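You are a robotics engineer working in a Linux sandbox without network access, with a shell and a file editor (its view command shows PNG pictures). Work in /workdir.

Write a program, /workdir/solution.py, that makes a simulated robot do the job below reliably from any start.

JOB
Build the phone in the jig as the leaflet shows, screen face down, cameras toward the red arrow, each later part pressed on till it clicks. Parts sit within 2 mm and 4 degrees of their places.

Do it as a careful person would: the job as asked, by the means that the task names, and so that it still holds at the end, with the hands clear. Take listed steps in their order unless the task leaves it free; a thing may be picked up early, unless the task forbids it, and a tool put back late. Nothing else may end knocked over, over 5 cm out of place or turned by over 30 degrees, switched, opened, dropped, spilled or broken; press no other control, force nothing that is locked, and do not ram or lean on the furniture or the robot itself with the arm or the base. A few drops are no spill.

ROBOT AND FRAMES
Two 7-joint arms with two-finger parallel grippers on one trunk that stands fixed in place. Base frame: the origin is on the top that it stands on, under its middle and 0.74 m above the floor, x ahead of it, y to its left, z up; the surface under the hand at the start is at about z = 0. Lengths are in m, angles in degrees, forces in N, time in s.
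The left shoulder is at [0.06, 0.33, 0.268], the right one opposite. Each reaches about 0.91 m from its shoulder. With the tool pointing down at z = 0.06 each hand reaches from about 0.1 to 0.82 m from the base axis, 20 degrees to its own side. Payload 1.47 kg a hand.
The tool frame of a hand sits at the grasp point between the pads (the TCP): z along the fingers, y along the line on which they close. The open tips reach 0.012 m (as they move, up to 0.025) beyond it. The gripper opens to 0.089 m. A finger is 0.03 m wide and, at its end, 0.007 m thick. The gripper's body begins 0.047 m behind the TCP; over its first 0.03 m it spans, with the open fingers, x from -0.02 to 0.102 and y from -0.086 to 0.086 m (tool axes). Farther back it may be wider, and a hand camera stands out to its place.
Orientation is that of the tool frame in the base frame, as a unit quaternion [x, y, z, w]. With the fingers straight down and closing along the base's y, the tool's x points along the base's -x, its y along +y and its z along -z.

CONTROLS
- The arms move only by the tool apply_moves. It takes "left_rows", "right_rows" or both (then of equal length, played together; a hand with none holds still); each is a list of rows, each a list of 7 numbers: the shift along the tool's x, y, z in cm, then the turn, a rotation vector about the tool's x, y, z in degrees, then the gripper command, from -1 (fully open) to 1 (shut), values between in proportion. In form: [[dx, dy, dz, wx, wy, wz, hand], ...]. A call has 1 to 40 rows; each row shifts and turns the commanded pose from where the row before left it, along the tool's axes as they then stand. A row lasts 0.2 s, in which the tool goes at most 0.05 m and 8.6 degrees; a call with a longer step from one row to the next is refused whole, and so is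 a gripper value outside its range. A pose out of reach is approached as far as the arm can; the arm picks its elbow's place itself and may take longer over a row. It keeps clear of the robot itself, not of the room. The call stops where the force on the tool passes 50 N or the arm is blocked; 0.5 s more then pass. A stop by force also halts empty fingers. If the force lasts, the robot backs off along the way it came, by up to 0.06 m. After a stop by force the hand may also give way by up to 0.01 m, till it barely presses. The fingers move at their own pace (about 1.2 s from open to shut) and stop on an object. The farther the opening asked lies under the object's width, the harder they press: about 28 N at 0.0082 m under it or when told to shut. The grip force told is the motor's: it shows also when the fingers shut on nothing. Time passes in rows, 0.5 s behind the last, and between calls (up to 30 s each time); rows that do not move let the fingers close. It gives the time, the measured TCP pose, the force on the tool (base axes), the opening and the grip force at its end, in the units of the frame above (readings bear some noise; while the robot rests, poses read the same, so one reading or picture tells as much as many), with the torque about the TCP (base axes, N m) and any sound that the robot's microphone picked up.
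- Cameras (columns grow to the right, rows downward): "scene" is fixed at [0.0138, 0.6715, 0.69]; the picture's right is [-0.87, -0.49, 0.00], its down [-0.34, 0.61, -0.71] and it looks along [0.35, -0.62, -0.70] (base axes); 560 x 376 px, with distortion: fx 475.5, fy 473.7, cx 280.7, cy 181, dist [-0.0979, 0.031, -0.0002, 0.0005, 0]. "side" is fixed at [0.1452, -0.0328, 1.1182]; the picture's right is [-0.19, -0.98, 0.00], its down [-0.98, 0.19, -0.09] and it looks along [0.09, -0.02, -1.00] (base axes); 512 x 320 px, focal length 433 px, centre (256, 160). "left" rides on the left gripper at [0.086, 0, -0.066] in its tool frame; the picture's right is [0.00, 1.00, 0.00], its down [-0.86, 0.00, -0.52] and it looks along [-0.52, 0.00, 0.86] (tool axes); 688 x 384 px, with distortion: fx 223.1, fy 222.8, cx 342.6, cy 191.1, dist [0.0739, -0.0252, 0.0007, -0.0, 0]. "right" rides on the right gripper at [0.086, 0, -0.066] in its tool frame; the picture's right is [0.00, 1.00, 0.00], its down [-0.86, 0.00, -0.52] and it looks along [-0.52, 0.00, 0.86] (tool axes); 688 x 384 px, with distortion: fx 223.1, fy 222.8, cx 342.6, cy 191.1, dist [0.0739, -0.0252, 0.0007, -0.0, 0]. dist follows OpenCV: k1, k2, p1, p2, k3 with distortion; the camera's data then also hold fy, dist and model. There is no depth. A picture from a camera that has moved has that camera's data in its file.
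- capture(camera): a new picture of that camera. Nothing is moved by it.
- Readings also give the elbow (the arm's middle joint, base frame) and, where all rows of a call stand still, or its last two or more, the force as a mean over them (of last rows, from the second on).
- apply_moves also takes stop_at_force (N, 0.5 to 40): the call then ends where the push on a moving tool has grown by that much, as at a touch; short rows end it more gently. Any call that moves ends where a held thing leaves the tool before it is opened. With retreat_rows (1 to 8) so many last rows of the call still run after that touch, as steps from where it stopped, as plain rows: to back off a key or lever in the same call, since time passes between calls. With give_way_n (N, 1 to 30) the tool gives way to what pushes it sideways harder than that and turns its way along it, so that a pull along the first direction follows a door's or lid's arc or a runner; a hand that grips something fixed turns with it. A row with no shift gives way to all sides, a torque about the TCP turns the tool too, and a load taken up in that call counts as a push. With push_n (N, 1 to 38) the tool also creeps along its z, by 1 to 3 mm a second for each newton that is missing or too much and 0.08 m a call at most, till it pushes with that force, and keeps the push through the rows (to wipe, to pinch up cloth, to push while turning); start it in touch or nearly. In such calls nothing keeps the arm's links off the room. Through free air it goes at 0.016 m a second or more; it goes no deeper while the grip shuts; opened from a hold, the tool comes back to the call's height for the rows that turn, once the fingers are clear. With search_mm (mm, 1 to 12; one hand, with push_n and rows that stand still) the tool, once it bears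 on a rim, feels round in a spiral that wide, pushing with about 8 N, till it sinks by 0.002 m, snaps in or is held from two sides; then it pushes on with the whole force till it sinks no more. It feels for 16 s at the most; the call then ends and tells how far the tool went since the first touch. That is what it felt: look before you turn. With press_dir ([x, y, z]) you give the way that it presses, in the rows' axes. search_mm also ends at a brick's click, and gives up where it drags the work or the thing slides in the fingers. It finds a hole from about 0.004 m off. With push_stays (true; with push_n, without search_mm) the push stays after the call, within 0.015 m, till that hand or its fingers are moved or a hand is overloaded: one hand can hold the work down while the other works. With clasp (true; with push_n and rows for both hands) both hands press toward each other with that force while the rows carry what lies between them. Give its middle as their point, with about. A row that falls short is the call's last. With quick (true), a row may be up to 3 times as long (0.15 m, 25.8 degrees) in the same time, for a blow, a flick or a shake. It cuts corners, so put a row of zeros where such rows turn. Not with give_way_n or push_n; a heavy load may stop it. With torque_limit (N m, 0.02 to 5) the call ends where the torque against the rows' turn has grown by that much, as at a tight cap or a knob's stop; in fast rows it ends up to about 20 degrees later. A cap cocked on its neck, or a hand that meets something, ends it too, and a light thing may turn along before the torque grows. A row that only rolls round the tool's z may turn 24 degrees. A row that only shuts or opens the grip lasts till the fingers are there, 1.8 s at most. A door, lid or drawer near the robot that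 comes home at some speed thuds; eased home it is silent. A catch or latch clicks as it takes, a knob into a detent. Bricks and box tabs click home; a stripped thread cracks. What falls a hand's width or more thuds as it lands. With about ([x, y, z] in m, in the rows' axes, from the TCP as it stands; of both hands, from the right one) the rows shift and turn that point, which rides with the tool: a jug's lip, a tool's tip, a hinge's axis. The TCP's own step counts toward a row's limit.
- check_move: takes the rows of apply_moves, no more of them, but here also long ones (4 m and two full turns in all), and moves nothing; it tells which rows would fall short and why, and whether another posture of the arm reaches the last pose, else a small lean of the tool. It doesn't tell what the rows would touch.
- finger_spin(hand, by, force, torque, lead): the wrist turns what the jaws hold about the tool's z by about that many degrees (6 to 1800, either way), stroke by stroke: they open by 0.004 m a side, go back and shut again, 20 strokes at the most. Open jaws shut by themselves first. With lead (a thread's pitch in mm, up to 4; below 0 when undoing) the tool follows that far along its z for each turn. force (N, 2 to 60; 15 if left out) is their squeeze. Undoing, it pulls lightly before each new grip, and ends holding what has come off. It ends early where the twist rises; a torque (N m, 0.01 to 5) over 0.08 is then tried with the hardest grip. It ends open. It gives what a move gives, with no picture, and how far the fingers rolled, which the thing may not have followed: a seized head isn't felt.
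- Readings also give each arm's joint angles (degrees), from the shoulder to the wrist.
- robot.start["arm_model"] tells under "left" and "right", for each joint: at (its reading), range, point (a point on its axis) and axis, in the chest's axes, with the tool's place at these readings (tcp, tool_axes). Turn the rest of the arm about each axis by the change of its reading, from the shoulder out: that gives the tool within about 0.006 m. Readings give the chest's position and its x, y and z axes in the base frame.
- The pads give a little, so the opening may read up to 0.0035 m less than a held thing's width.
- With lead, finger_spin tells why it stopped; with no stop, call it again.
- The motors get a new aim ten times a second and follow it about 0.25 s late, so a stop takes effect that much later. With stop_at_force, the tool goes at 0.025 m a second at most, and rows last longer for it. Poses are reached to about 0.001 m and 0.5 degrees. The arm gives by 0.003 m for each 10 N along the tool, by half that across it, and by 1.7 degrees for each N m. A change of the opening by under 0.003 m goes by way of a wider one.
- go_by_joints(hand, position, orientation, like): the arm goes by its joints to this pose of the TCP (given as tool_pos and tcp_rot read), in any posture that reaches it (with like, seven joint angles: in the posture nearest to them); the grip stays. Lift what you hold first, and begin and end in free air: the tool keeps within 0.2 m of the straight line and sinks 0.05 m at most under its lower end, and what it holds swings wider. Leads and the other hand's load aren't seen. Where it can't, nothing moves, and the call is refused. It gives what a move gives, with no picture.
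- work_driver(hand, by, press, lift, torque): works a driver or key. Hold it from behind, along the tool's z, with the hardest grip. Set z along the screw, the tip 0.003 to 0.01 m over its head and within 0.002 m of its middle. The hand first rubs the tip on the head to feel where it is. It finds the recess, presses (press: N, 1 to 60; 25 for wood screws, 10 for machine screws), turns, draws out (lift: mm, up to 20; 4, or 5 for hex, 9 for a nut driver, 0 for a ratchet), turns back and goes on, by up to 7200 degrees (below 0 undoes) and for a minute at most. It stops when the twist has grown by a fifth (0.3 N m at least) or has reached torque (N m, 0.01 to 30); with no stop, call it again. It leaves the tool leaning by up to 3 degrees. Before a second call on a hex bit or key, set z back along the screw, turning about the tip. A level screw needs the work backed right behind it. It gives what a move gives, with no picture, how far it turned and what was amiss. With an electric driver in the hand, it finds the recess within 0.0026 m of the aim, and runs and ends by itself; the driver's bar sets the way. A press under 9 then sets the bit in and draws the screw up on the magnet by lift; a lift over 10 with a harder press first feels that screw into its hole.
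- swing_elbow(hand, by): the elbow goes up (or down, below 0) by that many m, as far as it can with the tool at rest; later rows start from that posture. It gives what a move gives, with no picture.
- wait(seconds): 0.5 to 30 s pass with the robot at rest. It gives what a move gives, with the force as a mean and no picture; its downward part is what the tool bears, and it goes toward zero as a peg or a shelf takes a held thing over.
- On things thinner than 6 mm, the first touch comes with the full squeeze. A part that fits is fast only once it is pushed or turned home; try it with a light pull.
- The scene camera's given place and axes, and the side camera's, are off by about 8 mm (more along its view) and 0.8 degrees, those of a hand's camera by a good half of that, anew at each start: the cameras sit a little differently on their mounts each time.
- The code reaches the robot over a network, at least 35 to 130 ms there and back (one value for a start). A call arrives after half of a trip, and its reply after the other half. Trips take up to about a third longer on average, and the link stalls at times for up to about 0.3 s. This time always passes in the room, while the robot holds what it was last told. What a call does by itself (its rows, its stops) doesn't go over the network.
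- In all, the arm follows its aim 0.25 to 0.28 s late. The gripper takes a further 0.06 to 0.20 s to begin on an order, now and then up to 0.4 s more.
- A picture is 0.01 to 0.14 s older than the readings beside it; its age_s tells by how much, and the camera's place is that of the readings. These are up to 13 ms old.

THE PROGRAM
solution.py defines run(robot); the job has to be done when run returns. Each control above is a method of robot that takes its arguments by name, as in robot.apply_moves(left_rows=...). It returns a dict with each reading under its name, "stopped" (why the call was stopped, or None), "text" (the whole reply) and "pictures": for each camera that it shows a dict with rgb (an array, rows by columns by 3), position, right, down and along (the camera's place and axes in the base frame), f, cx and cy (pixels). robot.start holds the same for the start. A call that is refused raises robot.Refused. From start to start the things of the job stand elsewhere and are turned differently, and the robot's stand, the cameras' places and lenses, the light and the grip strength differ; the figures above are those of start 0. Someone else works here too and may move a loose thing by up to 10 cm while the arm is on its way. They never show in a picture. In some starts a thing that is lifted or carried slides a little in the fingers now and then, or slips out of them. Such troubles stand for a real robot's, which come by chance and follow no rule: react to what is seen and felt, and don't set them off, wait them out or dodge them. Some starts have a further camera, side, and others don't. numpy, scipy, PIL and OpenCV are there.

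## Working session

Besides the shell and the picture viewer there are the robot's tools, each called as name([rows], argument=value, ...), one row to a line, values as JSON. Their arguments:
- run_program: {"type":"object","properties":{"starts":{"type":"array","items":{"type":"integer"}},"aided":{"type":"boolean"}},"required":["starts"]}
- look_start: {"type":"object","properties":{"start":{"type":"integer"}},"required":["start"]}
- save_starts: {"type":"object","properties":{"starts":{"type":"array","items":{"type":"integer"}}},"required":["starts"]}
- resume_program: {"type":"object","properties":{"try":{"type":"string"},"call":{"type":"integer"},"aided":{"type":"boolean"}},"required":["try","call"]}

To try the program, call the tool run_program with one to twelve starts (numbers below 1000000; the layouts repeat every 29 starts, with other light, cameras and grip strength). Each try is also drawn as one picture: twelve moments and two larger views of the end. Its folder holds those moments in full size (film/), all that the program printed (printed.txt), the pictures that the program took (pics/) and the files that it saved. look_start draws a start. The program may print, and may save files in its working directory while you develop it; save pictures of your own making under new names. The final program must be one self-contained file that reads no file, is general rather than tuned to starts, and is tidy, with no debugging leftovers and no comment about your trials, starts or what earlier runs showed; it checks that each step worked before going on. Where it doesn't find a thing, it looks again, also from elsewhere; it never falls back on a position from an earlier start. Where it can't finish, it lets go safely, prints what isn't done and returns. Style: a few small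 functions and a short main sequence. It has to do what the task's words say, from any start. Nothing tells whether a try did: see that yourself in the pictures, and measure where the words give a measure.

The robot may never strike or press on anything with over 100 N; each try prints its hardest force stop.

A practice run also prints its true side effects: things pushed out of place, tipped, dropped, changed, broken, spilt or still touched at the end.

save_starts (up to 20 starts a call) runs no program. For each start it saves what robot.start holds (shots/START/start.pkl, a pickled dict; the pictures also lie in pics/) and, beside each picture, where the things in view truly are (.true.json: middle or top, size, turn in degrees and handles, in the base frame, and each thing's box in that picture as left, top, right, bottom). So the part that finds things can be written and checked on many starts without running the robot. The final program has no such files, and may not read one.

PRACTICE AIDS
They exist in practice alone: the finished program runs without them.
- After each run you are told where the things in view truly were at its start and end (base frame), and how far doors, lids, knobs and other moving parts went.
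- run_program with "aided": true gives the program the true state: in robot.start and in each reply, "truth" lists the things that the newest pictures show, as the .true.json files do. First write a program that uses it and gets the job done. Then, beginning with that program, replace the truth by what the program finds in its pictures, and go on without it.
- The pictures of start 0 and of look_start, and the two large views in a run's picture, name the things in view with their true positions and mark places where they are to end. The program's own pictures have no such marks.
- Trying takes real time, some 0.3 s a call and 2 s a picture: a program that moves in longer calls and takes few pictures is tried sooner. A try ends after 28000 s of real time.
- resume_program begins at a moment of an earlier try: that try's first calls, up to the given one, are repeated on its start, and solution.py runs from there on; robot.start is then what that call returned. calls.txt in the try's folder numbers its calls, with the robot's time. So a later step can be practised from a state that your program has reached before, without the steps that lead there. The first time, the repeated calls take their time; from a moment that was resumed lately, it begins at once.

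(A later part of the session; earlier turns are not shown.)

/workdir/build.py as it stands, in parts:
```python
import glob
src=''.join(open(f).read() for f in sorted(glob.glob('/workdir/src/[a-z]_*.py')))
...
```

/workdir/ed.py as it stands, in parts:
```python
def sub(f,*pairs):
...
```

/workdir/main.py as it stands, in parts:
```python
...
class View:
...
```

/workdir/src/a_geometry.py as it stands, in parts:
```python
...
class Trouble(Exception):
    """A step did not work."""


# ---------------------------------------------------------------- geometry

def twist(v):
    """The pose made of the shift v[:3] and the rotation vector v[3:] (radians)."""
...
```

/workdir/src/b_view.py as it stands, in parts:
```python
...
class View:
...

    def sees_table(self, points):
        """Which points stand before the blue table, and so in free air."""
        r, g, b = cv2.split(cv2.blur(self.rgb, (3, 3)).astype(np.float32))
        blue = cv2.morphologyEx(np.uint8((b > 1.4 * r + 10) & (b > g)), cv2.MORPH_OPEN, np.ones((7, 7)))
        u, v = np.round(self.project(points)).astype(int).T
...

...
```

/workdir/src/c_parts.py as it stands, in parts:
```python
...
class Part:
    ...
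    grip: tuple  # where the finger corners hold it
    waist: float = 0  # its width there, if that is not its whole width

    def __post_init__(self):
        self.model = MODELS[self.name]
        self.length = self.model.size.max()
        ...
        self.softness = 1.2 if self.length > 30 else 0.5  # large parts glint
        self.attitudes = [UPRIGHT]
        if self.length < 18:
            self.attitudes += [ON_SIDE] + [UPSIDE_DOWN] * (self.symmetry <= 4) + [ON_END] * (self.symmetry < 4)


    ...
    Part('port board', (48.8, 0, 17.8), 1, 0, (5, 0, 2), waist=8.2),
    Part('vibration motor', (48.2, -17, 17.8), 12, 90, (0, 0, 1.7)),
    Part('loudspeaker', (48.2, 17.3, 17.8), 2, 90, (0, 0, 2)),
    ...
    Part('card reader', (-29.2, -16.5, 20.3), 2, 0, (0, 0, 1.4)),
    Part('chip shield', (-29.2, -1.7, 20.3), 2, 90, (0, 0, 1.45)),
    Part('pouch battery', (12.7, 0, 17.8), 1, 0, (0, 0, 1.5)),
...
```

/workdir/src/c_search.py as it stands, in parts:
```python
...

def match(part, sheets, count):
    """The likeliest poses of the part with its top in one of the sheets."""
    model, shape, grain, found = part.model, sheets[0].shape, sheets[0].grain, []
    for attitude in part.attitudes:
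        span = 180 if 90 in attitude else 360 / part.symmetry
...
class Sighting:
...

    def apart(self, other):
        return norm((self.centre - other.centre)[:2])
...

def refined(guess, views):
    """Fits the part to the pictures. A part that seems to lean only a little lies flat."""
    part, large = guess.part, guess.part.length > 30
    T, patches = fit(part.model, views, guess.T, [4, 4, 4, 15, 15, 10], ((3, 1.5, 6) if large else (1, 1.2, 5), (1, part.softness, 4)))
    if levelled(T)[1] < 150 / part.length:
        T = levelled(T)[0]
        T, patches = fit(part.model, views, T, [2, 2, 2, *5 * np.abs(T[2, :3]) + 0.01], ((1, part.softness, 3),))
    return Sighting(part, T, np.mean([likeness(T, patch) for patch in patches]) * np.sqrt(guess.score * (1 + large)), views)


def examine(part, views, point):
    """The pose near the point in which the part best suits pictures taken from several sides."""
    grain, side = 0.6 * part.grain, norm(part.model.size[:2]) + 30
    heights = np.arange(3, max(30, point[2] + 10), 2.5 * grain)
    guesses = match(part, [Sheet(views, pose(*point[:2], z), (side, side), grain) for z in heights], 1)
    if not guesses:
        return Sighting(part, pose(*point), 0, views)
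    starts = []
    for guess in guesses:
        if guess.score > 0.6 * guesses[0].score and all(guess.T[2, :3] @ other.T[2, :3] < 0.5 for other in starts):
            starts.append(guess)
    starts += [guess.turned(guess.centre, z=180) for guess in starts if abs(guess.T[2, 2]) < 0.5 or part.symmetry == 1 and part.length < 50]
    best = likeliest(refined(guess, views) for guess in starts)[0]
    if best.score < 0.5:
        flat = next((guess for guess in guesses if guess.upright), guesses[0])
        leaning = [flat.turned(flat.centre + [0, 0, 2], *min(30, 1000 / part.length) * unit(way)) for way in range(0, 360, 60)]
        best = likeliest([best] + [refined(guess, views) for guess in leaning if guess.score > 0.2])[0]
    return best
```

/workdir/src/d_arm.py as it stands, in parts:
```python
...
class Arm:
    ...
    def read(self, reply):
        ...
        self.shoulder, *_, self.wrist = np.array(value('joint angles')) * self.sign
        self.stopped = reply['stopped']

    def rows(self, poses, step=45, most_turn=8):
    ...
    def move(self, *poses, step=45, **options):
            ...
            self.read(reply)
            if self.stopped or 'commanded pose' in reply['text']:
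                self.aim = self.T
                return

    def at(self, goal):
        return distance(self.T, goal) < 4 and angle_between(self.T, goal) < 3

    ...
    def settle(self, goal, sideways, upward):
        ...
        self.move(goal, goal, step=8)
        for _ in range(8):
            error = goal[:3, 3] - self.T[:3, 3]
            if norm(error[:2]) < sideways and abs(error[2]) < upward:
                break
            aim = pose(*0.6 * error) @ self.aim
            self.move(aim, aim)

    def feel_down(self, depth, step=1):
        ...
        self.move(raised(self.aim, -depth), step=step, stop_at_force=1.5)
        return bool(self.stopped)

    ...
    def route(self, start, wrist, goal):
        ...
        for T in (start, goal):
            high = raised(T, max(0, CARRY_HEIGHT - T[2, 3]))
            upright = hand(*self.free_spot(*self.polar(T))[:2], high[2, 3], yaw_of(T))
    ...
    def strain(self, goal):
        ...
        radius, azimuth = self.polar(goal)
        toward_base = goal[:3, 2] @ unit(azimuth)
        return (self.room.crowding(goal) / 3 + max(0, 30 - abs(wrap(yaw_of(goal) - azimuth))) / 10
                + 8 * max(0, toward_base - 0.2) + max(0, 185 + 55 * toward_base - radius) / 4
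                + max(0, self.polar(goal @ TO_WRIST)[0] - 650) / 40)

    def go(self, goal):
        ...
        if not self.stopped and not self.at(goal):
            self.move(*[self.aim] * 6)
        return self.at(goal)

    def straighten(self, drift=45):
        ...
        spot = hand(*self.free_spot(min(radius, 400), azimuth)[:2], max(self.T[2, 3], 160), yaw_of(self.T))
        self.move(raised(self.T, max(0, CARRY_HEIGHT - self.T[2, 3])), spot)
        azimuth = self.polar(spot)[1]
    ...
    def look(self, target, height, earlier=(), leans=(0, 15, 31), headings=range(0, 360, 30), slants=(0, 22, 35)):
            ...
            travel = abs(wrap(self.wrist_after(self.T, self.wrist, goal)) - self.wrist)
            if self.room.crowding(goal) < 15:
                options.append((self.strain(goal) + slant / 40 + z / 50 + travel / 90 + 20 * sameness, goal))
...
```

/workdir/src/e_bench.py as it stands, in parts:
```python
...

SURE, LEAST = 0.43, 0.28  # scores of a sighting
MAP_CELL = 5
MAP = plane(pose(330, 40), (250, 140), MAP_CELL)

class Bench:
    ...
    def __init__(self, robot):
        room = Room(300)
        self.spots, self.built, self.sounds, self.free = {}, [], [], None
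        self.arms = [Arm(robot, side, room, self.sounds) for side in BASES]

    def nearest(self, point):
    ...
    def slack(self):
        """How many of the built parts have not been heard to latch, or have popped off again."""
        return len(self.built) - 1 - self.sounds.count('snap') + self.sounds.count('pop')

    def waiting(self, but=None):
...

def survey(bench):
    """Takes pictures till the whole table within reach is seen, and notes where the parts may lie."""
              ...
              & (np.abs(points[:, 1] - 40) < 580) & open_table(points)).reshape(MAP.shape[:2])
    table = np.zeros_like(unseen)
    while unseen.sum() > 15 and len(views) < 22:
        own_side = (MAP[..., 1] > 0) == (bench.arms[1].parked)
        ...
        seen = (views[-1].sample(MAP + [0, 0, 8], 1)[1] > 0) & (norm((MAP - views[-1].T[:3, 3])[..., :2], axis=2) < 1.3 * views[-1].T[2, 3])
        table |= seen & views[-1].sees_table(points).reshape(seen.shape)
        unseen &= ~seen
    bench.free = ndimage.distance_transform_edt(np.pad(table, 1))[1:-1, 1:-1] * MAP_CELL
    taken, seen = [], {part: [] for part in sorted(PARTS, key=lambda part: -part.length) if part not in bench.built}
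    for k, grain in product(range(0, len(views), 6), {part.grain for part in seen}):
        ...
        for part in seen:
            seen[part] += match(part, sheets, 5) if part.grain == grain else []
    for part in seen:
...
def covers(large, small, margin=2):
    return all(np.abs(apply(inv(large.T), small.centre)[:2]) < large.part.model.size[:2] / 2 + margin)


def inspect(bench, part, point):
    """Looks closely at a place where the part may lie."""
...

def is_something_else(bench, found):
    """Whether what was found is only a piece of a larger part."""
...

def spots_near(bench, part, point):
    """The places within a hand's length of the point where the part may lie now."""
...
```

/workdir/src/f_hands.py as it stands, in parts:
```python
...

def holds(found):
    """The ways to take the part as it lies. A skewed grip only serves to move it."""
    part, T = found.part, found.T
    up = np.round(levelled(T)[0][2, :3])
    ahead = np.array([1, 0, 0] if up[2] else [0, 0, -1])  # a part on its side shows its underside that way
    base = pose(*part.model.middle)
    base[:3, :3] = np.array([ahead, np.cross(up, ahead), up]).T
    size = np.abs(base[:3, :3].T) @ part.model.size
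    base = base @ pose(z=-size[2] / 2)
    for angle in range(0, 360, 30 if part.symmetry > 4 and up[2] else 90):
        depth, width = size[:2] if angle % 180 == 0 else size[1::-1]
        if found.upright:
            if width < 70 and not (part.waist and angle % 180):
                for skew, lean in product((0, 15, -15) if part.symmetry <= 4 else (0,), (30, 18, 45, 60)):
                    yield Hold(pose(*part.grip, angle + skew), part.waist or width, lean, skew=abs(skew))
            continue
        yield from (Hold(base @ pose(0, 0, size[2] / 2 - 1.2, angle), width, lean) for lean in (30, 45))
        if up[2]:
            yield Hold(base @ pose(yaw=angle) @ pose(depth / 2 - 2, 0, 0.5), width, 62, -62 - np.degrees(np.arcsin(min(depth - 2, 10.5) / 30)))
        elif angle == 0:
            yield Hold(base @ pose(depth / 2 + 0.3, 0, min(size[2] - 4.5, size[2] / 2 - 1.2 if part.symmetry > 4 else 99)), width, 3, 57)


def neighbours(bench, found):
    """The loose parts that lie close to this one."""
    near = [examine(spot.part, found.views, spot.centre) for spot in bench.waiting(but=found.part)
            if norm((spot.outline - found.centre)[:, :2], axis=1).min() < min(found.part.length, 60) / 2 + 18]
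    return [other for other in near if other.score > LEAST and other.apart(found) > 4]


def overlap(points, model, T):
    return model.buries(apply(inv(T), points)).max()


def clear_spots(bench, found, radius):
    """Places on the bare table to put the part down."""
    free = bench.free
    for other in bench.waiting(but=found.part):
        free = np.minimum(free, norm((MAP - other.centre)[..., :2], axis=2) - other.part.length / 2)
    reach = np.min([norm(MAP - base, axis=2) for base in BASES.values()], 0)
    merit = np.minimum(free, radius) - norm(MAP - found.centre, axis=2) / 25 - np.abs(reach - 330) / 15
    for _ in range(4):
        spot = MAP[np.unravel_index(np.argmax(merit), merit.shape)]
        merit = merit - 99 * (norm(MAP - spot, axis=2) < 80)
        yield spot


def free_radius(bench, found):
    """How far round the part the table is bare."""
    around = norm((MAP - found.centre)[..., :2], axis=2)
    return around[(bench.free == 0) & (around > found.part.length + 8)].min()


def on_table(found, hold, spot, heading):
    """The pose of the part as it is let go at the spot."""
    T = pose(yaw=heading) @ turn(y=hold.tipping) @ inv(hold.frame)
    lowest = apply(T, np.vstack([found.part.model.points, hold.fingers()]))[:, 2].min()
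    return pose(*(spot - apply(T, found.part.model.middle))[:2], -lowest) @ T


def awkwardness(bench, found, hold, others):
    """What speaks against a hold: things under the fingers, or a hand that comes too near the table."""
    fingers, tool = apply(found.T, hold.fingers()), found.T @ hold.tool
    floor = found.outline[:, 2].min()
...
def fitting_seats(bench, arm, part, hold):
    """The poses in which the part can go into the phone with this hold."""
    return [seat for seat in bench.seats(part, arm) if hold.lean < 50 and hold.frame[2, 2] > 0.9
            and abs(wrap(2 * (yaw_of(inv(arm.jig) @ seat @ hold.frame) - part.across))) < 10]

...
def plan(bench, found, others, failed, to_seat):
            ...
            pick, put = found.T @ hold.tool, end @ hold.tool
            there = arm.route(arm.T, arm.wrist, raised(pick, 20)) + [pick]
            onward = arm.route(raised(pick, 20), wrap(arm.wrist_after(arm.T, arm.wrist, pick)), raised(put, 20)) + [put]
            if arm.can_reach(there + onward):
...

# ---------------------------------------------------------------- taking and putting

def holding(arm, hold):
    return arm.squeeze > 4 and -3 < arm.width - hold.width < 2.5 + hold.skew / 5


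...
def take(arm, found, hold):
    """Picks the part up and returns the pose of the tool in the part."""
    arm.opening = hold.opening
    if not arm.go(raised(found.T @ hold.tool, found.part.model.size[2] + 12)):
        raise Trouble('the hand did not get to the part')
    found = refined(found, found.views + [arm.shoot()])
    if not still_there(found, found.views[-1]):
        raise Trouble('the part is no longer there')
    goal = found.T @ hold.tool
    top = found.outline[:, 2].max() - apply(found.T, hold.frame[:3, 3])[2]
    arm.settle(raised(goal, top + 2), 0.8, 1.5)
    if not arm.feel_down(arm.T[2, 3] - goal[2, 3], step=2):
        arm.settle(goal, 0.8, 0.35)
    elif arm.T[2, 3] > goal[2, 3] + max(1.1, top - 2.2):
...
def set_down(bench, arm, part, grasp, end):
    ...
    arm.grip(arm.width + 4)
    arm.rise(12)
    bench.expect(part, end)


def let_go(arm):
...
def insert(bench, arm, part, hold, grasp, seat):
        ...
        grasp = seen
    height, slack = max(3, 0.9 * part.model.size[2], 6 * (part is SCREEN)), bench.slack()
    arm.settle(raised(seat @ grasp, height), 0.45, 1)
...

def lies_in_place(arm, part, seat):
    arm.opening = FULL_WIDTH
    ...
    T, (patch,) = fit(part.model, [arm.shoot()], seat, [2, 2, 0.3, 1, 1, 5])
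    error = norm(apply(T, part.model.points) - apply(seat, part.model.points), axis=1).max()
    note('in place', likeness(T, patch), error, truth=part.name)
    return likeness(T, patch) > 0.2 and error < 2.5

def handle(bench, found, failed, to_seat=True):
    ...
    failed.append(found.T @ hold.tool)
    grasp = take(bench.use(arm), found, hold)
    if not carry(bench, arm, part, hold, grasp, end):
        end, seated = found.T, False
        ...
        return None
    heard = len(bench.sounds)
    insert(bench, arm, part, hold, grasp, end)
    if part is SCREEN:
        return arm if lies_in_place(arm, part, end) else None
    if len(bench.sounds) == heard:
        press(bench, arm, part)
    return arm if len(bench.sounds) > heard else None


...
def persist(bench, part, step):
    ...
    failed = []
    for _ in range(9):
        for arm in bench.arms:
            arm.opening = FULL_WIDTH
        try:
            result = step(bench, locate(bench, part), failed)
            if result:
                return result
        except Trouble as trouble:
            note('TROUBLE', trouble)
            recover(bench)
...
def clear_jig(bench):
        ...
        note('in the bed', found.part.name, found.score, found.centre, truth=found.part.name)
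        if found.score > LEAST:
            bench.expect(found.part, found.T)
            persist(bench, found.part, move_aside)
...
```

```bash
cd /workdir; export OMP_NUM_THREADS=1 OPENBLAS_NUM_THREADS=1; cp -r src src_bak_027; cat ed.py; cat > e1.py <<'E'
from ed import *
# ---- arms
sub('d_arm.py',
"""        self.stopped = reply['stopped']
""","""        self.load, self.time = norm(value('force')), reply['time']
        self.stopped = bool(reply['stopped']) or 'out of reach' in reply['text']
""",
"""            if self.stopped or 'commanded pose' in reply['text']:
                self.aim = self.T
                return
""","""            if self.stopped or 'commanded pose' in reply['text']:
                self.aim = moved_to(self.aim, self.T[:3, 3]) if "row's line" in reply['text'] else self.T
                return
""",
"""        for _ in range(8):
            error = goal[:3, 3] - self.T[:3, 3]
            if norm(error[:2]) < sideways and abs(error[2]) < upward:
                break
            aim = pose(*0.6 * error) @ self.aim
            self.move(aim, aim)
""","""        for _ in range(8):
            error = self.T[:3, 3] - goal[:3, 3]
            if norm(error[:2]) < sideways and abs(error[2]) < upward or self.stopped or self.load > 5:
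                break
            self.aim = pose(*0.6 * error) @ goal
            self.move(goal, goal)
""",
"return bool(self.stopped)","return self.stopped",
"""        self.aim = self.T

    def rise(self, height):
        self.move(raised(self.aim, min(height, 6)), raised(self.aim, height), step=20)
""","""        self.aim = self.T if options else moved_to(self.aim, self.T[:3, 3])

    def above(self, T, height):
        \"\"\"The pose raised; close to the arm's base it has to draw back as well.\"\"\"
        radius, azimuth = self.polar(T)
        return pose(*height * (np.clip((160 - radius) / 40, 0, 0.8) * unit(azimuth) + [0, 0, 1])) @ T

    def rise(self, height):
        self.move(self.above(self.aim, min(height, 6)), self.above(self.aim, height), step=20)
""",
"high = raised(T, max(0, CARRY_HEIGHT - T[2, 3]))","high = self.above(T, max(0, CARRY_HEIGHT - T[2, 3]))",
"""        toward_base = goal[:3, 2] @ unit(azimuth)
""","""        outward, stretch = goal[:3, 2] @ unit(azimuth), self.polar(goal @ TO_WRIST)[0]
""",
"""                + 8 * max(0, toward_base - 0.2) + max(0, 185 + 55 * toward_base - radius) / 4
                + max(0, self.polar(goal @ TO_WRIST)[0] - 650) / 40)""",
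"""                + 8 * max(0, outward - 0.2) + max(0, 185 + 55 * outward - radius) / 4 + max(0, abs(azimuth) - 105) / 2
                + max(0, stretch - 650) / 40 + max(0, stretch - 720) / 2)""",
"""            self.move(*[self.aim] * 6)
        return self.at(goal)""","""            self.move(*[goal] * 4)
            if distance(self.T, goal) < 20 and not self.at(goal):
                self.settle(goal, 2.5, 2.5)
        return self.at(goal)""",
"self.move(raised(self.T, max(0, CARRY_HEIGHT - self.T[2, 3])), spot)","self.move(self.above(self.T, max(0, CARRY_HEIGHT - self.T[2, 3])), spot)",
"if self.room.crowding(goal) < 15:","if self.room.crowding(goal) < 15 and abs(self.polar(goal)[1]) < 130:")
# ---- pictures
sub('b_view.py',
"""    def sees_table(self, points):
        \"\"\"Which points stand before the blue table, and so in free air.\"\"\"
        r, g, b = cv2.split(cv2.blur(self.rgb, (3, 3)).astype(np.float32))
        blue = cv2.morphologyEx(np.uint8((b > 1.4 * r + 10) & (b > g)),""",
"""    def sees_table(self, points, purity=1):
        \"\"\"Which points stand before the blue table, and so in free air. A higher purity rules out teal.\"\"\"
        r, g, b = cv2.split(cv2.blur(self.rgb, (3, 3)) / self.arm.cast)
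        blue = cv2.morphologyEx(np.uint8((b > 1.4 * r + 10) & (b > purity * g)),""")
# ---- parts
sub('c_parts.py',
"""    waist: float = 0  # its width there, if that is not its whole width
""","""    waist: float = 0  # its width there, if that is not its whole width
    hover: float = 0  # how far over its seat it is let go, if the fingers have no room lower down
    two_faced: bool = False  # its underside looks like its top
""",
"""        self.attitudes = [UPRIGHT]
        if self.length < 18:
            self.attitudes += [ON_SIDE] + [UPSIDE_DOWN] * (self.symmetry <= 4) + [ON_END] * (self.symmetry < 4)
""","""        tipped = [ON_SIDE] + [UPSIDE_DOWN] * (not self.two_faced) + [ON_END] * (self.symmetry < 4)
        self.attitudes = [UPRIGHT] + tipped * int(self.length < 60)
        self.usual_attitudes = self.attitudes if self.length < 18 else [UPRIGHT]

    def flipped(self, T):
        return T @ pose(z=self.model.size[2]) @ turn(x=180)
""",
"12, 90, (0, 0, 1.7)),","12, 90, (0, 0, 1.7), two_faced=True),",
"2, 90, (0, 0, 1.45)),","2, 90, (0, 0, 1.45), hover=1.7, two_faced=True),")
sub('c_search.py',
"def match(part, sheets, count):","def match(part, sheets, count, attitudes=None):",
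"for attitude in part.attitudes:","for attitude in attitudes or part.usual_attitudes:",
"""    def apart(self, other):""","""    def spun(self):
        return Sighting(self.part, self.T @ turn(z=180), self.score)

    def apart(self, other):""")
block('c_search.py','def refined(','\x00','''def refined(guess, views):
    """Fits the part to the pictures. A part that seems to lean only a little lies flat."""
    part, large = guess.part, guess.part.length > 30

    def rated(T, patches):
        return Sighting(part, T, np.mean([likeness(T, patch) for patch in patches]) * np.sqrt(guess.score * (1 + large)), views)

    free = rated(*fit(part.model, views, guess.T, [4, 4, 4, 15, 15, 10], ((3, 1.5, 6) if large else (1, 1.2, 5), (1, part.softness, 4))))
    T, lean = levelled(free.T)
    if lean > 250 / part.length:
        return free
    flat = rated(*fit(part.model, views, T, [2, 2, 2, *5 * np.abs(T[2, :3]) + 0.01], ((1, part.softness, 3),)))
    return flat if lean < 150 / part.length or flat.score > 0.9 * free.score else free


def best_pose(part, views, point, attitudes, highest):
    """The pose near the point, in one of these attitudes, in which the part best suits the pictures."""
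    grain, side = 0.6 * part.grain, norm(part.model.size[:2]) + 30
    sheets = [Sheet(views, pose(*point[:2], z), (side, side), grain) for z in np.arange(3, highest, 2.5 * grain)]
    guesses = match(part, sheets, 1, attitudes)
    if not guesses:
        return Sighting(part, pose(*point), 0, views)
    starts = []
    for guess in guesses:
        if guess.score > 0.6 * guesses[0].score and all(guess.T[2, :3] @ other.T[2, :3] < 0.5 for other in starts):
            starts.append(guess)
    starts += [guess.turned(guess.centre, z=180) for guess in starts if abs(guess.T[2, 2]) < 0.5]
    starts += [guess.spun() for guess in starts if part.symmetry == 1 and part.length < 50]
    best = likeliest(refined(guess, views) for guess in starts)[0]
    if best.score < 0.5:
        flat = next((guess for guess in guesses if guess.upright), guesses[0])
        leaning = [flat.turned(flat.centre + [0, 0, 2], *min(30, 1000 / part.length) * unit(way)) for way in range(0, 360, 60)]
        best = likeliest([best] + [refined(guess, views) for guess in leaning if guess.score > 0.2])[0]
    return best


def examine(part, views, point, tumbled=False):
    """The pose of the part near the point, from pictures taken from several sides."""
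    highest = max(30, point[2] + 10)
    found = best_pose(part, views, point, part.usual_attitudes, highest)
    if tumbled and found.score < 0.7 and part.attitudes != part.usual_attitudes:
        found = likeliest([found, best_pose(part, views, point, part.attitudes[1:], 22 + part.length)])[0]
    return found
''')
E
grep -n "def block" -A8 ed.py
```

```text
def sub(f,*pairs):
    f='/workdir/src/'+f if '/' not in f else f
    s=open(f).read()
    for a,b in zip(pairs[::2],pairs[1::2]):
        assert a in s,(f,a); s=s.replace(a,b)
    open(f,'w').write(s)
def block(f,start,end,new):
    f='/workdir/src/'+f; s=open(f).read(); a=s.index(start); b=s.index(end,a+1) if end else len(s)
    open(f,'w').write(s[:a]+new+s[b:])
7:def block(f,start,end,new):
8-    f='/workdir/src/'+f; s=open(f).read(); a=s.index(start); b=s.index(end,a+1) if end else len(s)
9-    open(f,'w').write(s[:a]+new+s[b:])
```

```bash
cd /workdir; export OMP_NUM_THREADS=1 OPENBLAS_NUM_THREADS=1; sed -i "s/'def refined(','\\\\x00'/'def refined(',None/; s/self.aim = self.T if options else/self.aim = self.T if 'give_way_n' in options else/" e1.py; python e1.py && cat > e2.py <<'E'
from ed import *
sub('e_bench.py',
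"SURE, LEAST = 0.43, 0.28  # scores of a sighting","SURE, FAIR, LEAST = 0.43, 0.28, 0.17  # scores of a sighting",
"""        self.spots, self.built, self.sounds, self.free = {}, [], [], None
""","""        self.spots, self.built, self.sounds, self.free = {}, [], [], None
        self.views, self.vacated = [], []  # the first pictures of the table, and the parts taken from it since
""",
"""        return len(self.built) - 1 - self.sounds.count('snap') + self.sounds.count('pop')
""","""        return len(self.built) - 1 - self.snaps() + self.sounds.count('pop')

    def snaps(self):
        return self.sounds.count('snap')
""",
"def survey(bench):","def survey(bench, missing=None):",
"    table = np.zeros_like(unseen)\n","    votes = np.zeros(unseen.shape)\n",
"        table |= seen & views[-1].sees_table(points).reshape(seen.shape)\n","        votes += seen * (views[-1].sees_table(points, 1.35).reshape(seen.shape) - 0.4)\n",
"    bench.free = ndimage.distance_transform_edt(np.pad(table, 1))[1:-1, 1:-1] * MAP_CELL\n",
"    bench.free = ndimage.distance_transform_edt(np.pad(votes > 0, 1))[1:-1, 1:-1] * MAP_CELL\n    bench.views = bench.views or views\n",
"            seen[part] += match(part, sheets, 5) if part.grain == grain else []",
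"            seen[part] += match(part, sheets, 5, part.attitudes if part is missing else None) if part.grain == grain else []",
"    return all(np.abs(apply(inv(large.T), small.centre)[:2]) < large.part.model.size[:2] / 2 + margin)",
"    return all(np.abs(apply(inv(large.T), small.centre)[:2]) < large.part.model.size[:2] / 2 + margin)")
block('e_bench.py','def inspect(','def is_something_else','''def overlap(points, model, T):
    return model.buries(apply(inv(T), points)).max()


def sunk(bench, found):
    """How deep the part would lie in the table, the jig or the phone."""
    foot = found.centre - [0, 0, np.abs(levelled(found.T)[0][2, :3]) @ found.part.model.size / 2]
    solids = bench.standing(found.views[0].arm) if found.part.length < 50 else []
    return max([-foot[2]] + [overlap(foot[None], *solid) for solid in solids])


def inspect(bench, spot):
    """Looks closely at a place where a part may lie."""
    part, point, known = spot.part, spot.centre, spot.score >= KNOWN
    height, side = 30 + max(0, part.length - 40) / 2, 2 * part.length + 50
    views = [bench.look(point, height, slants=(22, 35))]
    if not known or part.length > 60:
        spots = distinct(match(part, [Sheet(views, pose(*point[:2], point[2] + 2), (side, side), 0.7 * part.grain)], 2))
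        point = max(spots, key=lambda spot: spot.score - norm(spot.centre - point) / 200).centre if spots else point
    for _ in range(2):
        views = views + [bench.look(point, height, *views, slants=(22, 35))]
        found = examine(part, views, point, known or not spot.upright)
        found.score *= (1.3 if known and found.apart(spot) < 15 else 1) / (1 + max(0, sunk(bench, found) / 1.5 - 1) ** 2)
        note('examined', part.name, len(views), found.score, found.centre, yaw_of(found.T), np.degrees(np.arccos(found.T[2, 2])), known, truth=part.name)
        if found.score < 0.12 or found.score > 0.5 and found.upright and (levelled(found.T)[1] < 1 or part.length > 30):
            break
        point = found.centre
    if found.score > LEAST and (found.score < 0.55 or not found.upright) and is_something_else(bench, found):
        found.score = 0
    return found


''')
block('e_bench.py','def spots_near(',None,'''def changes(before, after, grid):
    """How much each point of a grid on the table differs between two pictures taken from the same pose."""
    (old, old_seen), (new, new_seen) = (view.sample(grid, 1) for view in (before, after))
    old, new, near = tones(old), tones(new), np.ones((3, 3))
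    excess = np.maximum(new - cv2.dilate(old, near), 0) + np.maximum(cv2.erode(old, near) - new, 0)
    return blur(norm(excess, axis=2) * old_seen * new_seen, 2.5)


def spots_near(bench, part, point):
    """Retakes the first pictures round the point, for places where something has turned up or the part seems to lie."""
    grid, views, novel = plane(pose(*point[:2], 8), (280, 280), 1), [], []
    for old in sorted(bench.views, key=lambda view: norm((view.T[:3, 3] - point)[:2]))[:3]:
        bench.use(old.arm).straighten()
        if old.arm.go(old.tool):
            views.append(old.arm.shoot())
            change = changes(old, views[-1], grid)
            for row, column in np.argwhere((change == cv2.dilate(change, np.ones((15, 15)))) & (change > 1.2)):
                T = pose(*grid[row, column, :2], 5 + part.length / 5 * (part.length < 60))
                novel.append(Sighting(part, T, KNOWN + change[row, column] / 1000))
    explained = bench.vacated + bench.waiting(but=part) + [Sighting(SCREEN, bench.arms[0].jig, 1)] * bool(bench.built)
    novel = distinct(spot for spot in novel if not any(covers(other, spot, 6) for other in explained))[:3]
    alike = distinct(match(part, [overview(view, part.grain) for view in views], 5, part.attitudes)) if views else []
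    note('near', len(views), [(spot.centre, (spot.score - KNOWN) * 1000) for spot in novel], [(spot.centre, spot.score) for spot in alike[:3]])
    return novel + [Sighting(part, spot.T, min(spot.score + 0.1, 0.8)) for spot in alike if norm(spot.centre - point) < 140]


def search(bench, part, failed):
    """The best sighting of the part: at its likeliest place, round about there, or at the other places."""
    spots, tried, best = list(bench.spots[part]), [], Sighting(part, pose(), 0)
    while spots and len(tried) < 8 and best.score < (SURE if len(tried) < 4 else FAIR + 0.07):
        spot = spots.pop(0)
        if all(spot.apart(other) > 10 or spot.score >= KNOWN > other.score for other in tried):
            tried.append(spot)
            with suppress(Trouble):
                found = inspect(bench, spot)
                if found.score < SURE:
                    found.score *= 0.7 ** sum(norm((T[:3, 3] - found.centre)[:2]) < 25 for T in failed)
                best = likeliest([best, found])[0]
            if len(tried) == 1 and best.score < SURE:
                spots = likeliest(spots + spots_near(bench, part, spot.centre))
    return best


def locate(bench, part, failed=()):
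    """Finds the part, if need be by looking all over the table again."""
    expected = bench.spots[part][0].T if bench.spots[part] else pose()
    for attempt in range(3):
        if attempt:
            survey(bench, part)
        found = search(bench, part, failed)
        if found.score > LEAST:
            if part.two_faced and found.T[:3, 2] @ (expected[:3, 2] + [0, 0, 0.01]) < 0:
                found.T = part.flipped(found.T)
            bench.expect(part, found.T)
            return found
    raise Lost(f'the {part.name} was not found')
''')
sub('e_bench.py',"MAP_CELL = 5\n","KNOWN = 0.9  # the score of a place where something is known to lie\nMAP_CELL = 5\n")
sub('a_geometry.py','''    """A step did not work."""
''','''    """A step did not work."""


class Lost(Trouble):
    """A part is nowhere to be seen."""
''')

# ---- hands
block('f_hands.py','def holds(found)','def neighbours','''def holds(found):
    """The ways to take the part as it lies. A skewed or off-centre grip only serves to move it."""
    part, T = found.part, found.T
    up = np.round(levelled(T)[0][2, :3])
    ahead = np.array([1, 0, 0] if up[2] else [0, 0, -1])  # a part on its side shows its underside that way
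    base = pose(*part.model.middle)
    base[:3, :3] = np.array([ahead, np.cross(up, ahead), up]).T
    size = np.abs(base[:3, :3].T) @ part.model.size
    base = base @ pose(z=-size[2] / 2)
    for angle in range(0, 360, 30 if part.symmetry > 4 and up[2] else 90):
        depth, width = size[:2] if angle % 180 == 0 else size[1::-1]
        if width > 70 or found.upright and part.waist and angle % 180:
            continue
        if found.upright:
            for skew, lean in product((0, 15, -15) if part.symmetry <= 4 else (0,), (30, 18, 45, 60, 68)):
                yield Hold(pose(*part.grip, angle + skew), part.waist or width, lean, skew=abs(skew))
            if depth > 15 and not part.waist:
                yield from (Hold(pose(*part.grip, angle) @ pose(min(depth / 2 - 5, 18)), width, lean) for lean in (45, 60))
            continue
        yield from (Hold(base @ pose(0, 0, size[2] / 2 - low, angle), width, lean) for lean, low in ((30, 1.2), (45, 1.2), (31, 0.1)))
        if up[2]:
            hanging = depth - max(2, depth / 5)
            overhang = min(np.degrees(np.arcsin(min(hanging / 30, 1))), 20 + hanging / 2, 35)
            if 62 + overhang > 92 - np.degrees(np.arctan(size[2] / depth)):
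                yield Hold(base @ pose(yaw=angle) @ pose(hanging - depth / 2, 0, 0.5), width, 62, -62 - overhang)
        elif angle == 0:
            yield Hold(base @ pose(depth / 2 + 0.3, 0, min(size[2] - 4.5, size[2] / 2 - 1.2 if part.symmetry > 4 else 99)), width, 3, 57)


''')
sub('f_hands.py',
"if other.score > LEAST and other.apart(found) > 4]","if other.score > FAIR and other.apart(found) > 4]",
"""def overlap(points, model, T):
    return model.buries(apply(inv(T), points)).max()


""","",
"""    return [seat for seat in bench.seats(part, arm) if hold.lean < 50 and hold.frame[2, 2] > 0.9
            and abs(wrap(2 * (yaw_of(inv(arm.jig) @ seat @ hold.frame) - part.across))) < 10]""",
"""    if hold.lean > 50 or hold.frame[2, 2] < 0.9 or norm(hold.frame[:3, 3] - part.grip) > 0.1:
        return []
    return [seat for seat in bench.seats(part, arm) if abs(wrap(2 * (yaw_of(inv(arm.jig) @ seat @ hold.frame) - part.across))) < 10]""",
"there = arm.route(arm.T, arm.wrist, raised(pick, 20)) + [pick]","there = arm.route(arm.T, arm.wrist, arm.above(pick, 16)) + [pick]",
"onward = arm.route(raised(pick, 20), wrap(","onward = arm.route(arm.above(pick, 20), wrap(",
"""    arm.opening = hold.opening
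    if not arm.go(raised(found.T @ hold.tool, found.part.model.size[2] + 12)):
""","""    arm.opening, top = hold.opening, found.outline[:, 2].max() - apply(found.T, hold.frame[:3, 3])[2]
    if not arm.go(arm.above(found.T @ hold.tool, top + 14)):
""",
"""    top = found.outline[:, 2].max() - apply(found.T, hold.frame[:3, 3])[2]
    arm.settle(raised(goal, top + 2), 0.8, 1.5)
    if not arm.feel_down(arm.T[2, 3] - goal[2, 3], step=2):
""","""    arm.settle(arm.above(goal, top + 2), 0.8, 1.5)
    arm.move(goal, step=2, stop_at_force=1.5)
    if not arm.stopped:
""",
"""    found = refined(found, found.views + [arm.shoot()])
""","""    found = refined(found, found.views + [arm.shoot()])
""",
"    arm.rise(12)\n\n\ndef insert","    arm.rise(14)\n\n\ndef insert")
block('f_hands.py',"    height, slack = max(3, 0.9","def lies_in_place",'''    height, snaps = max(3, 0.9 * part.model.size[2], 6 * (part is SCREEN)), bench.snaps()
    arm.settle(raised(seat @ grasp, height), 0.45, 1)
    bench.expect(part, seat)
    if not holding(arm, hold):
        raise Trouble('the part was lost over its place')
    if part.hover:
        arm.settle(raised(seat @ grasp, part.hover), 0.35, 0.3)
        note('hover', (inv(seat) @ arm.T @ inv(grasp))[:3, 3], bench.slack(), arm.load)
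        arm.grip(arm.width + 4)
        return arm.rise(14)
    arm.feel_down(height + 2)
    note('touch', (inv(seat) @ arm.T @ inv(grasp))[:3, 3], bench.slack())
    if bench.snaps() == snaps and part is not SCREEN:
        arm.push_down(3)
        note('push', (inv(seat) @ arm.T @ inv(grasp))[:3, 3], bench.slack())
    if bench.snaps() == snaps and (arm.T @ inv(grasp))[2, 3] > seat[2, 3] + 0.2:
        arm.push_down(3, search_mm=2)
        note('search', (inv(seat) @ arm.T @ inv(grasp))[:3, 3], bench.slack(), arm.stopped, arm.width)
    let_go(arm)


def press(bench, arm, part):
    """Presses on the middle of the part with the corners of the shut fingers till it clicks."""
    middle = apply(arm.jig, part.seat)
    top = max(overlap(middle[None], *thing) for thing in bench.standing(arm) + [(part.model, bench.seats(part, arm)[0])])
    goal = pose(*middle + [0, 0, top], yaw_of(arm.T)) @ Hold(pose(), 0, 30).tool
    arm.opening, snaps = 0, bench.snaps()
    arm.move(raised(goal, 17))
    arm.grip(0)
    arm.settle(raised(goal, 5), 1, 1)
    arm.feel_down(10)
    note('press', part.name, arm.T[:3, 3] - goal[:3, 3], bench.slack())
    for force in (3, 5):
        if bench.snaps() == snaps:
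            arm.push_down(force)
            note('pressed', force, arm.T[:3, 3] - goal[:3, 3], bench.slack())
    arm.rise(17)


def fasten(bench, arm):
    """Latches again whatever has popped: the newest part, one that it sits on, or one beside it."""
    stack = bench.built[-1:]
    for part in bench.built[:0:-1]:
        offset = np.subtract(stack[-1].seat, part.seat)
        if offset[2] > 0 and all(np.abs(offset[:2]) < part.model.size[:2] / 2):
            stack.append(part)
    beside = sorted((part for part in bench.built[1:] if part not in stack), key=lambda part: norm(np.subtract(part.seat, stack[0].seat)))
    for part in (stack[1:] + stack[:1] + beside) * 2:
        if bench.slack() > 0:
            press(bench, arm, part)
    if bench.slack() > 0:
        raise Trouble(f'a latch came open as the {stack[0].name} went in')


''')
sub('f_hands.py',
"def lies_in_place(arm, part, seat):","def lies_in_place(arm, part, seat, tolerance):",
"error = norm(apply(T, part.model.points) - apply(seat, part.model.points), axis=1).max()","error = norm((apply(T, part.model.points) - apply(seat, part.model.points))[:, :2], axis=1).max()",
"and error < 2.5","and error < tolerance",
"""    heard = len(bench.sounds)
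    insert(bench, arm, part, hold, grasp, end)
    if part is SCREEN:
        return arm if lies_in_place(arm, part, end) else None
    if len(bench.sounds) == heard:
        press(bench, arm, part)
    return arm if len(bench.sounds) > heard else None
""","""    snaps = bench.snaps()
    insert(bench, arm, part, hold, grasp, end)
    if part is SCREEN:
        return arm if lies_in_place(arm, part, end, 2.5) else None
    if bench.snaps() == snaps:
        press(bench, arm, part)
    if bench.snaps() > snaps:
        return arm
    if part.two_faced and lies_in_place(arm, part, end, 1.2):
        bench.expect(part, part.flipped(end))
    return None
""",
"""    grasp = take(bench.use(arm), found, hold)
""","""    bench.vacated.append(found)
    grasp = take(bench.use(arm), found, hold)
""",
"""    for _ in range(9):
        for arm in bench.arms:
            arm.opening = FULL_WIDTH
        try:
            result = step(bench, locate(bench, part), failed)
            if result:
                return result
        except Trouble as trouble:
""","""    for _ in range(14):
        if max(arm.time for arm in bench.arms) > TIME_LIMIT:
            raise Trouble('the time is up')
        for arm in bench.arms:
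            arm.opening = FULL_WIDTH
        found = locate(bench, part, failed)
        try:
            result = step(bench, found, failed)
            if result:
                return result
        except Trouble as trouble:
""",
"        if found.score > LEAST:\n            bench.expect(found.part, found.T)","        if found.score > FAIR:\n            bench.expect(found.part, found.T)",
"# ---------------------------------------------------------------- taking and putting\n","# ---------------------------------------------------------------- taking and putting\n\nTIME_LIMIT = 4200  # seconds\n\n")
sub('a_geometry.py','''

class Lost(Trouble):
    """A part is nowhere to be seen."""
''','')
sub('e_bench.py','raise Lost','raise Trouble')
E
python e2.py && python build.py && python -c "import main"
```

```text
(no output)
```

```bash
cd /workdir; export OMP_NUM_THREADS=1 OPENBLAS_NUM_THREADS=1; python - <<'E'
from ed import *
sub('f_hands.py',"error = norm((apply(T, part.model.points) - apply(seat, part.model.points))[:, :2], axis=1).max()","error = norm(apply(T, part.model.points) - apply(seat, part.model.points), axis=1).max()","end, 1.2)","end, 1.7)")
E
python build.py; grep -n "examined vibration" runs/027_start36/log.txt | cut -c1-120 | head -8; cat > t46.py <<'E'
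from off import *
ims=[]
def tilt(T): return np.degrees(np.arccos(T[2,2]))
for run,name,hi,n,pt in (('027_start30','card reader',934,2,(452,321,9)),('027_start35','camera bezel',1166,3,(338,128,12)),('027_start35','camera bezel',1163,2,(338,128,12))):
    b,V=load(run,hi); vs=[V[k] for k in V][-n:]; t=time.time()
    f=examine(PN[name],vs,np.array(pt,float),True); T,ps=fit(f.part.model,vs,f.T,[.001]*6,((1,.5,1),))
    print(name,'%.2f'%f.score,f.centre,tilt(f.T),f.T[:3,2],[round(likeness(T,p),2) for p in ps],time.time()-t,sunk(b,f))
    ims+=[overlay(p,2) for p in ps]
save(grid(ims,1500),'a.png')
E
python t46.py
```

```text
166:819/150 examined vibration motor 2 0.55 [597.5 293.9 2.0] 32.32 0.00 T[597 294   2] y-86.0 t0 z[0 4]
171:830/153 examined vibration motor 2 0 [597.5 293.9 4.0] -0.00 0.00 T[600 393   2] y-73.0 t0 z[0 4]
173:847/157 examined vibration motor 2 0.61 [599.6 393.4 1.8] 6.27 0.00 T[600 393   2] y-73.0 t0 z[0 4]
176:858/159 examined vibration motor 2 0.55 [599.4 393.4 2.1] 6.50 0.00 T[600 393   2] y-73.0 t0 z[0 4]
182:883/162 examined vibration motor 2 0.59 [600.2 388.9 2.7] 6.51 0.00 T[600 389   2] y-69.0 t0 z[0 4]
187:900/165 examined vibration motor 2 0.55 [603.3 387.3 2.5] 16.25 0.00 T[603 387   2] y-65.0 t0 z[0 4]
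194:927/168 examined vibration motor 2 0 [595.9 388.4 10.0] -0.00 0.00 T[621 310   2] y-68.0 t0 z[0 4]
195:939/172 examined vibration motor 2 0.50 [621.2 310.0 1.7] 24.54 16.82 T[621 310   2] y-68.0 t0 z[0 4]
card reader 0.50 [446.06 320.89  11.47] 90.00117317480759 [ 0.95 -0.31 -0.  ] [np.float64(0.92), np.float64(0.91)] 2.187781572341919 0.0
camera bezel 0.35 [343.5  108.1    4.74] 171.98344873516533 [-0.05 -0.13 -0.99] [np.float64(0.27), np.float64(0.58), np.float64(0.54)] 7.339224576950073 3.04790025679335
camera bezel 0.30 [310.89 113.76 -10.44] 101.43303876038406 [ 0.03  0.98 -0.2 ] [np.float64(0.22), np.float64(0.47)] 4.736322641372681 33.723441829246354
```

```bash
cd /workdir; export OMP_NUM_THREADS=1 OPENBLAS_NUM_THREADS=1; python - <<'E'
from ed import *
sub('c_search.py',"def best_pose(part, views, point, attitudes, highest):","def best_pose(part, views, point, attitudes, highest, farthest=np.inf):",
"    guesses = match(part, sheets, 1, attitudes)\n","    guesses = [guess for guess in match(part, sheets, 3, attitudes)\n               if guess.outline[:, 2].min() > -3 and norm((guess.centre - point)[:2]) < farthest]\n",
"part.attitudes[1:], 22 + part.length)","part.attitudes[1:], 22 + part.length, 10 + part.length / 4)")
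E
python build.py; python t46.py; sed -n 173,200p runs/027_start36/log.txt | cut -c1-120
```

```text
card reader 0.50 [446.06 320.89  11.47] 90.00117317480759 [ 0.95 -0.31 -0.  ] [np.float64(0.92), np.float64(0.91)] 2.896766185760498 0.0
camera bezel 0.25 [333.19 134.44  16.39] 89.99616847845564 [0.38 0.93 0.  ] [np.float64(0.42), np.float64(0.12), np.float64(0.47)] 6.381619930267334 0.9564614779230425
camera bezel 0.20 [336.84 131.8   44.71] 80.59200104176611 [-0.03  0.99  0.16] [np.float64(0.39), np.float64(0.15)] 6.598740816116333 0.0
847/157 examined vibration motor 2 0.61 [599.6 393.4 1.8] 6.27 0.00 T[600 393   2] y-73.0 t0 z[0 4]
848/157 plan vibration motor left 6.72 lean 45 0 0 headings -143.73 0.12 True 0
851/157 TROUBLE the hand did not get to the part
858/159 examined vibration motor 2 0.55 [599.4 393.4 2.1] 6.50 0.00 T[600 393   2] y-73.0 t0 z[0 4]
859/159 plan vibration motor left 7.30 lean 45 0 0 headings -173.50 0.12 True 0
862/160 before grip 0.56 0.46 [599.4 393.4 2.1] T[600 393   2] y-73.0 t0 z[0 4]
873/160 gripped [-0.4 0.3 1.0] 8.30 19.20
874/160 TROUBLE the grip missed
880/161 straightened left 6.99 True
883/162 examined vibration motor 2 0.59 [600.2 388.9 2.7] 6.51 0.00 T[600 389   2] y-69.0 t0 z[0 4]
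884/162 plan vibration motor left 6.85 lean 45 0 0 headings 156.51 0.12 True 0
887/163 before grip 0.65 0.52 [600.3 388.9 2.6] T[600 389   2] y-69.0 t0 z[0 4]
891/163 gripped [-0.1 0.5 1.1] 4.30 0.10
892/163 TROUBLE the grip missed
900/165 examined vibration motor 2 0.55 [603.3 387.3 2.5] 16.25 0.00 T[603 387   2] y-65.0 t0 z[0 4]
901/165 plan vibration motor left 6.98 lean 45 0 0 headings -163.75 0.12 True 0
904/166 before grip 0.62 0.47 [603.2 387.3 2.8] T[603 387   2] y-65.0 t0 z[0 4]
912/166 gripped [0.1 -0.1 0.2] 9.20 11.90
915/166 carry False 3.50 0.00 stopped in row 4 (left hand): the held thing left the tool; the commanded pose is now the 
915/166 TROUBLE the part was lost on the way
918/166 straightened left 0.17 True
927/168 examined vibration motor 2 0 [595.9 388.4 10.0] -0.00 0.00 T[621 310   2] y-68.0 t0 z[0 4]
939/172 examined vibration motor 2 0.50 [621.2 310.0 1.7] 24.54 16.82 T[621 310   2] y-68.0 t0 z[0 4]
945/173 examined vibration motor 3 0.52 [621.3 310.0 1.8] 25.46 16.46 T[621 310   2] y-68.0 t0 z[0 4]
946/173 plan vibration motor left 13.16 lean 30 0 0 headings 147.23 0.12 True 0
949/174 before grip 0.49 0.43 [621.2 309.9 2.0] T[621 310   2] y-68.0 t0 z[0 4]
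953/174 gripped [-0.3 -1.0 1.5] 4.00 0.10
954/174 TROUBLE the grip missed
```

```bash
cd /workdir; export OMP_NUM_THREADS=1 OPENBLAS_NUM_THREADS=1; python - <<'E'
import pickle,numpy as np,re,glob
L=pickle.load(open('runs/027_start36/lite.pkl','rb'))
for i in list(range(863,875))+list(range(888,892)):
    n,k,r=L[i]
    if n=='apply_moves': print(i,np.round(np.array(r['left_tool_pos'])*1000,1),np.round(np.sum(np.array(k['left_rows'])[:,:3],0)*10,1),'stop' in str(k),r['left_force'],r['left_grip_width'],(r['stopped'] or '')[:40],np.round(r['left_joint angles']))
z=[]
for f in glob.glob('runs/027*/log.txt'):
    for l in open(f):
        m=re.search(r'^(\d+)/\d+ gripped \[(.*)\]',l)
        if m and int(m[1])<1500: z.append(float(m[2].split()[2]))
print(np.histogram(z,[-2,-.5,0,.4,.7,1,1.5,5]))
E
cat > t47.py <<'E'
from off import *
ims=[]
for run,hi in (('027_start53',170),('027_start36',170),('027_start29',135)):
    b,V=load(run,hi); L=[int(l.split('/')[0]) for l in open(f'runs/{run}/log.txt') if ' survey ' in l or 'calibrated' in l][:3]
    vs=[V[k] for k in V if L[1]<k<=L[2]]; votes=0; pts=MAP.reshape(-1,3)
    for v in vs:
        seen=(v.sample(MAP+[0,0,8],1)[1]>0)&(norm((MAP-v.T[:3,3])[...,:2],axis=2)<1.3*v.T[2,3]); votes=votes+seen*(v.sees_table(pts,1.35).reshape(seen.shape)-.4)
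    ims.append(cv2.resize(np.dstack([(b.free>0)*255,(votes>0)*255,(votes>0)*255]).astype(np.uint8),None,fx=2,fy=2,interpolation=0))
save(grid(ims,900),'a.png')
E
python t47.py
```

```text
863 [591.9 393.2  34.3] [-8.3 -1.4  8.4] False [-0.6, 0.7, -0.4] 0.0166  [  5.  36. -24. 138. -36. -44.  23.]
864 [593.  393.4  34.3] [ 0.2 -0.5  0.1] False [0.2, 0.0, -0.5] 0.0166  [  5.  36. -24. 138. -36. -44.  23.]
865 [592.6 394.5  34.3] [-0.3 -0.3 -0.3] False [-0.3, -0.2, -0.5] 0.0166  [  5.  36. -24. 138. -36. -44.  23.]
866 [592.7 394.2  30.9] [-3.  0.  3.] True [0.0, -0.5, 0.0] 0.0166  [  5.  37. -24. 138. -36. -45.  23.]
867 [592.6 394.3  30.9] [0.1 0.8 0.2] False [0.3, 0.5, 0.0] 0.0166  [  5.  37. -24. 138. -36. -45.  23.]
868 [591.9 393.1  30.9] [-0.4  0.2  0.3] False [-0.1, 0.2, 0.2] 0.0166  [  5.  37. -24. 138. -36. -45.  23.]
869 [592.7 394.3  30.6] [-0.2 -0.6  0.5] False [0.1, 0.2, 0.0] 0.0166  [  5.  37. -24. 138. -36. -45.  23.]
870 [592.7 394.4  29.4] [-0.4  0.2  0.1] False [0.1, 0.0, 0.3] 0.0166  [  5.  37. -24. 138. -36. -45.  23.]
871 [592.7 394.5  28.4] [ 0.2  0.2 -0.4] False [0.0, -0.2, -0.2] 0.0166  [  5.  37. -24. 138. -36. -45.  23.]
872 [592.2 394.2  30.3] [ 0.6  0.3 -0.8] False [-0.5, -0.1, -0.2] 0.0166  [  5.  37. -24. 138. -36. -45.  23.]
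873 [592.  394.3  31.1] [0. 0. 0.] False [-0.1, 0.3, 2.4] 0.0083  [  5.  37. -24. 138. -36. -45.  23.]
874 [591.2 393.8  32.2] [ 14.1   0.  -14.2] False [0.1, 0.8, 0.2] 0.0041 stopped in row 2 (left hand): the held t [  5.  36. -24. 139. -35. -45.  23.]
888 [595.  392.9  35.4] [-8.2 -1.5  8.4] False [1.0, 0.5, -0.2] 0.0162  [   1.   26.  -16.  126.   99.   39. -136.]
889 [594.6 393.1  30.6] [-3.4  0.   3.4] True [0.1, -1.2, 0.2] 0.0162  [   1.   27.  -16.  126.  100.   39. -137.]
890 [594.6 393.1  30.8] [ 0.3  0.  -0.4] False [-0.4, 0.0, 0.2] 0.0162  [   1.   27.  -16.  126.  100.   39. -137.]
891 [594.4 393.5  31.7] [0. 0. 0.] False [-0.1, 0.3, -0.5] 0.0043 stopped in row 2 (left hand): the held t [   1.   27.  -16.  126.   99.   39. -137.]
(array([ 14,  71, 100,  23,   5,   7,   8]), array([-2. , -0.5,  0. ,  0.4,  0.7,  1. ,  1.5,  5. ]))
```

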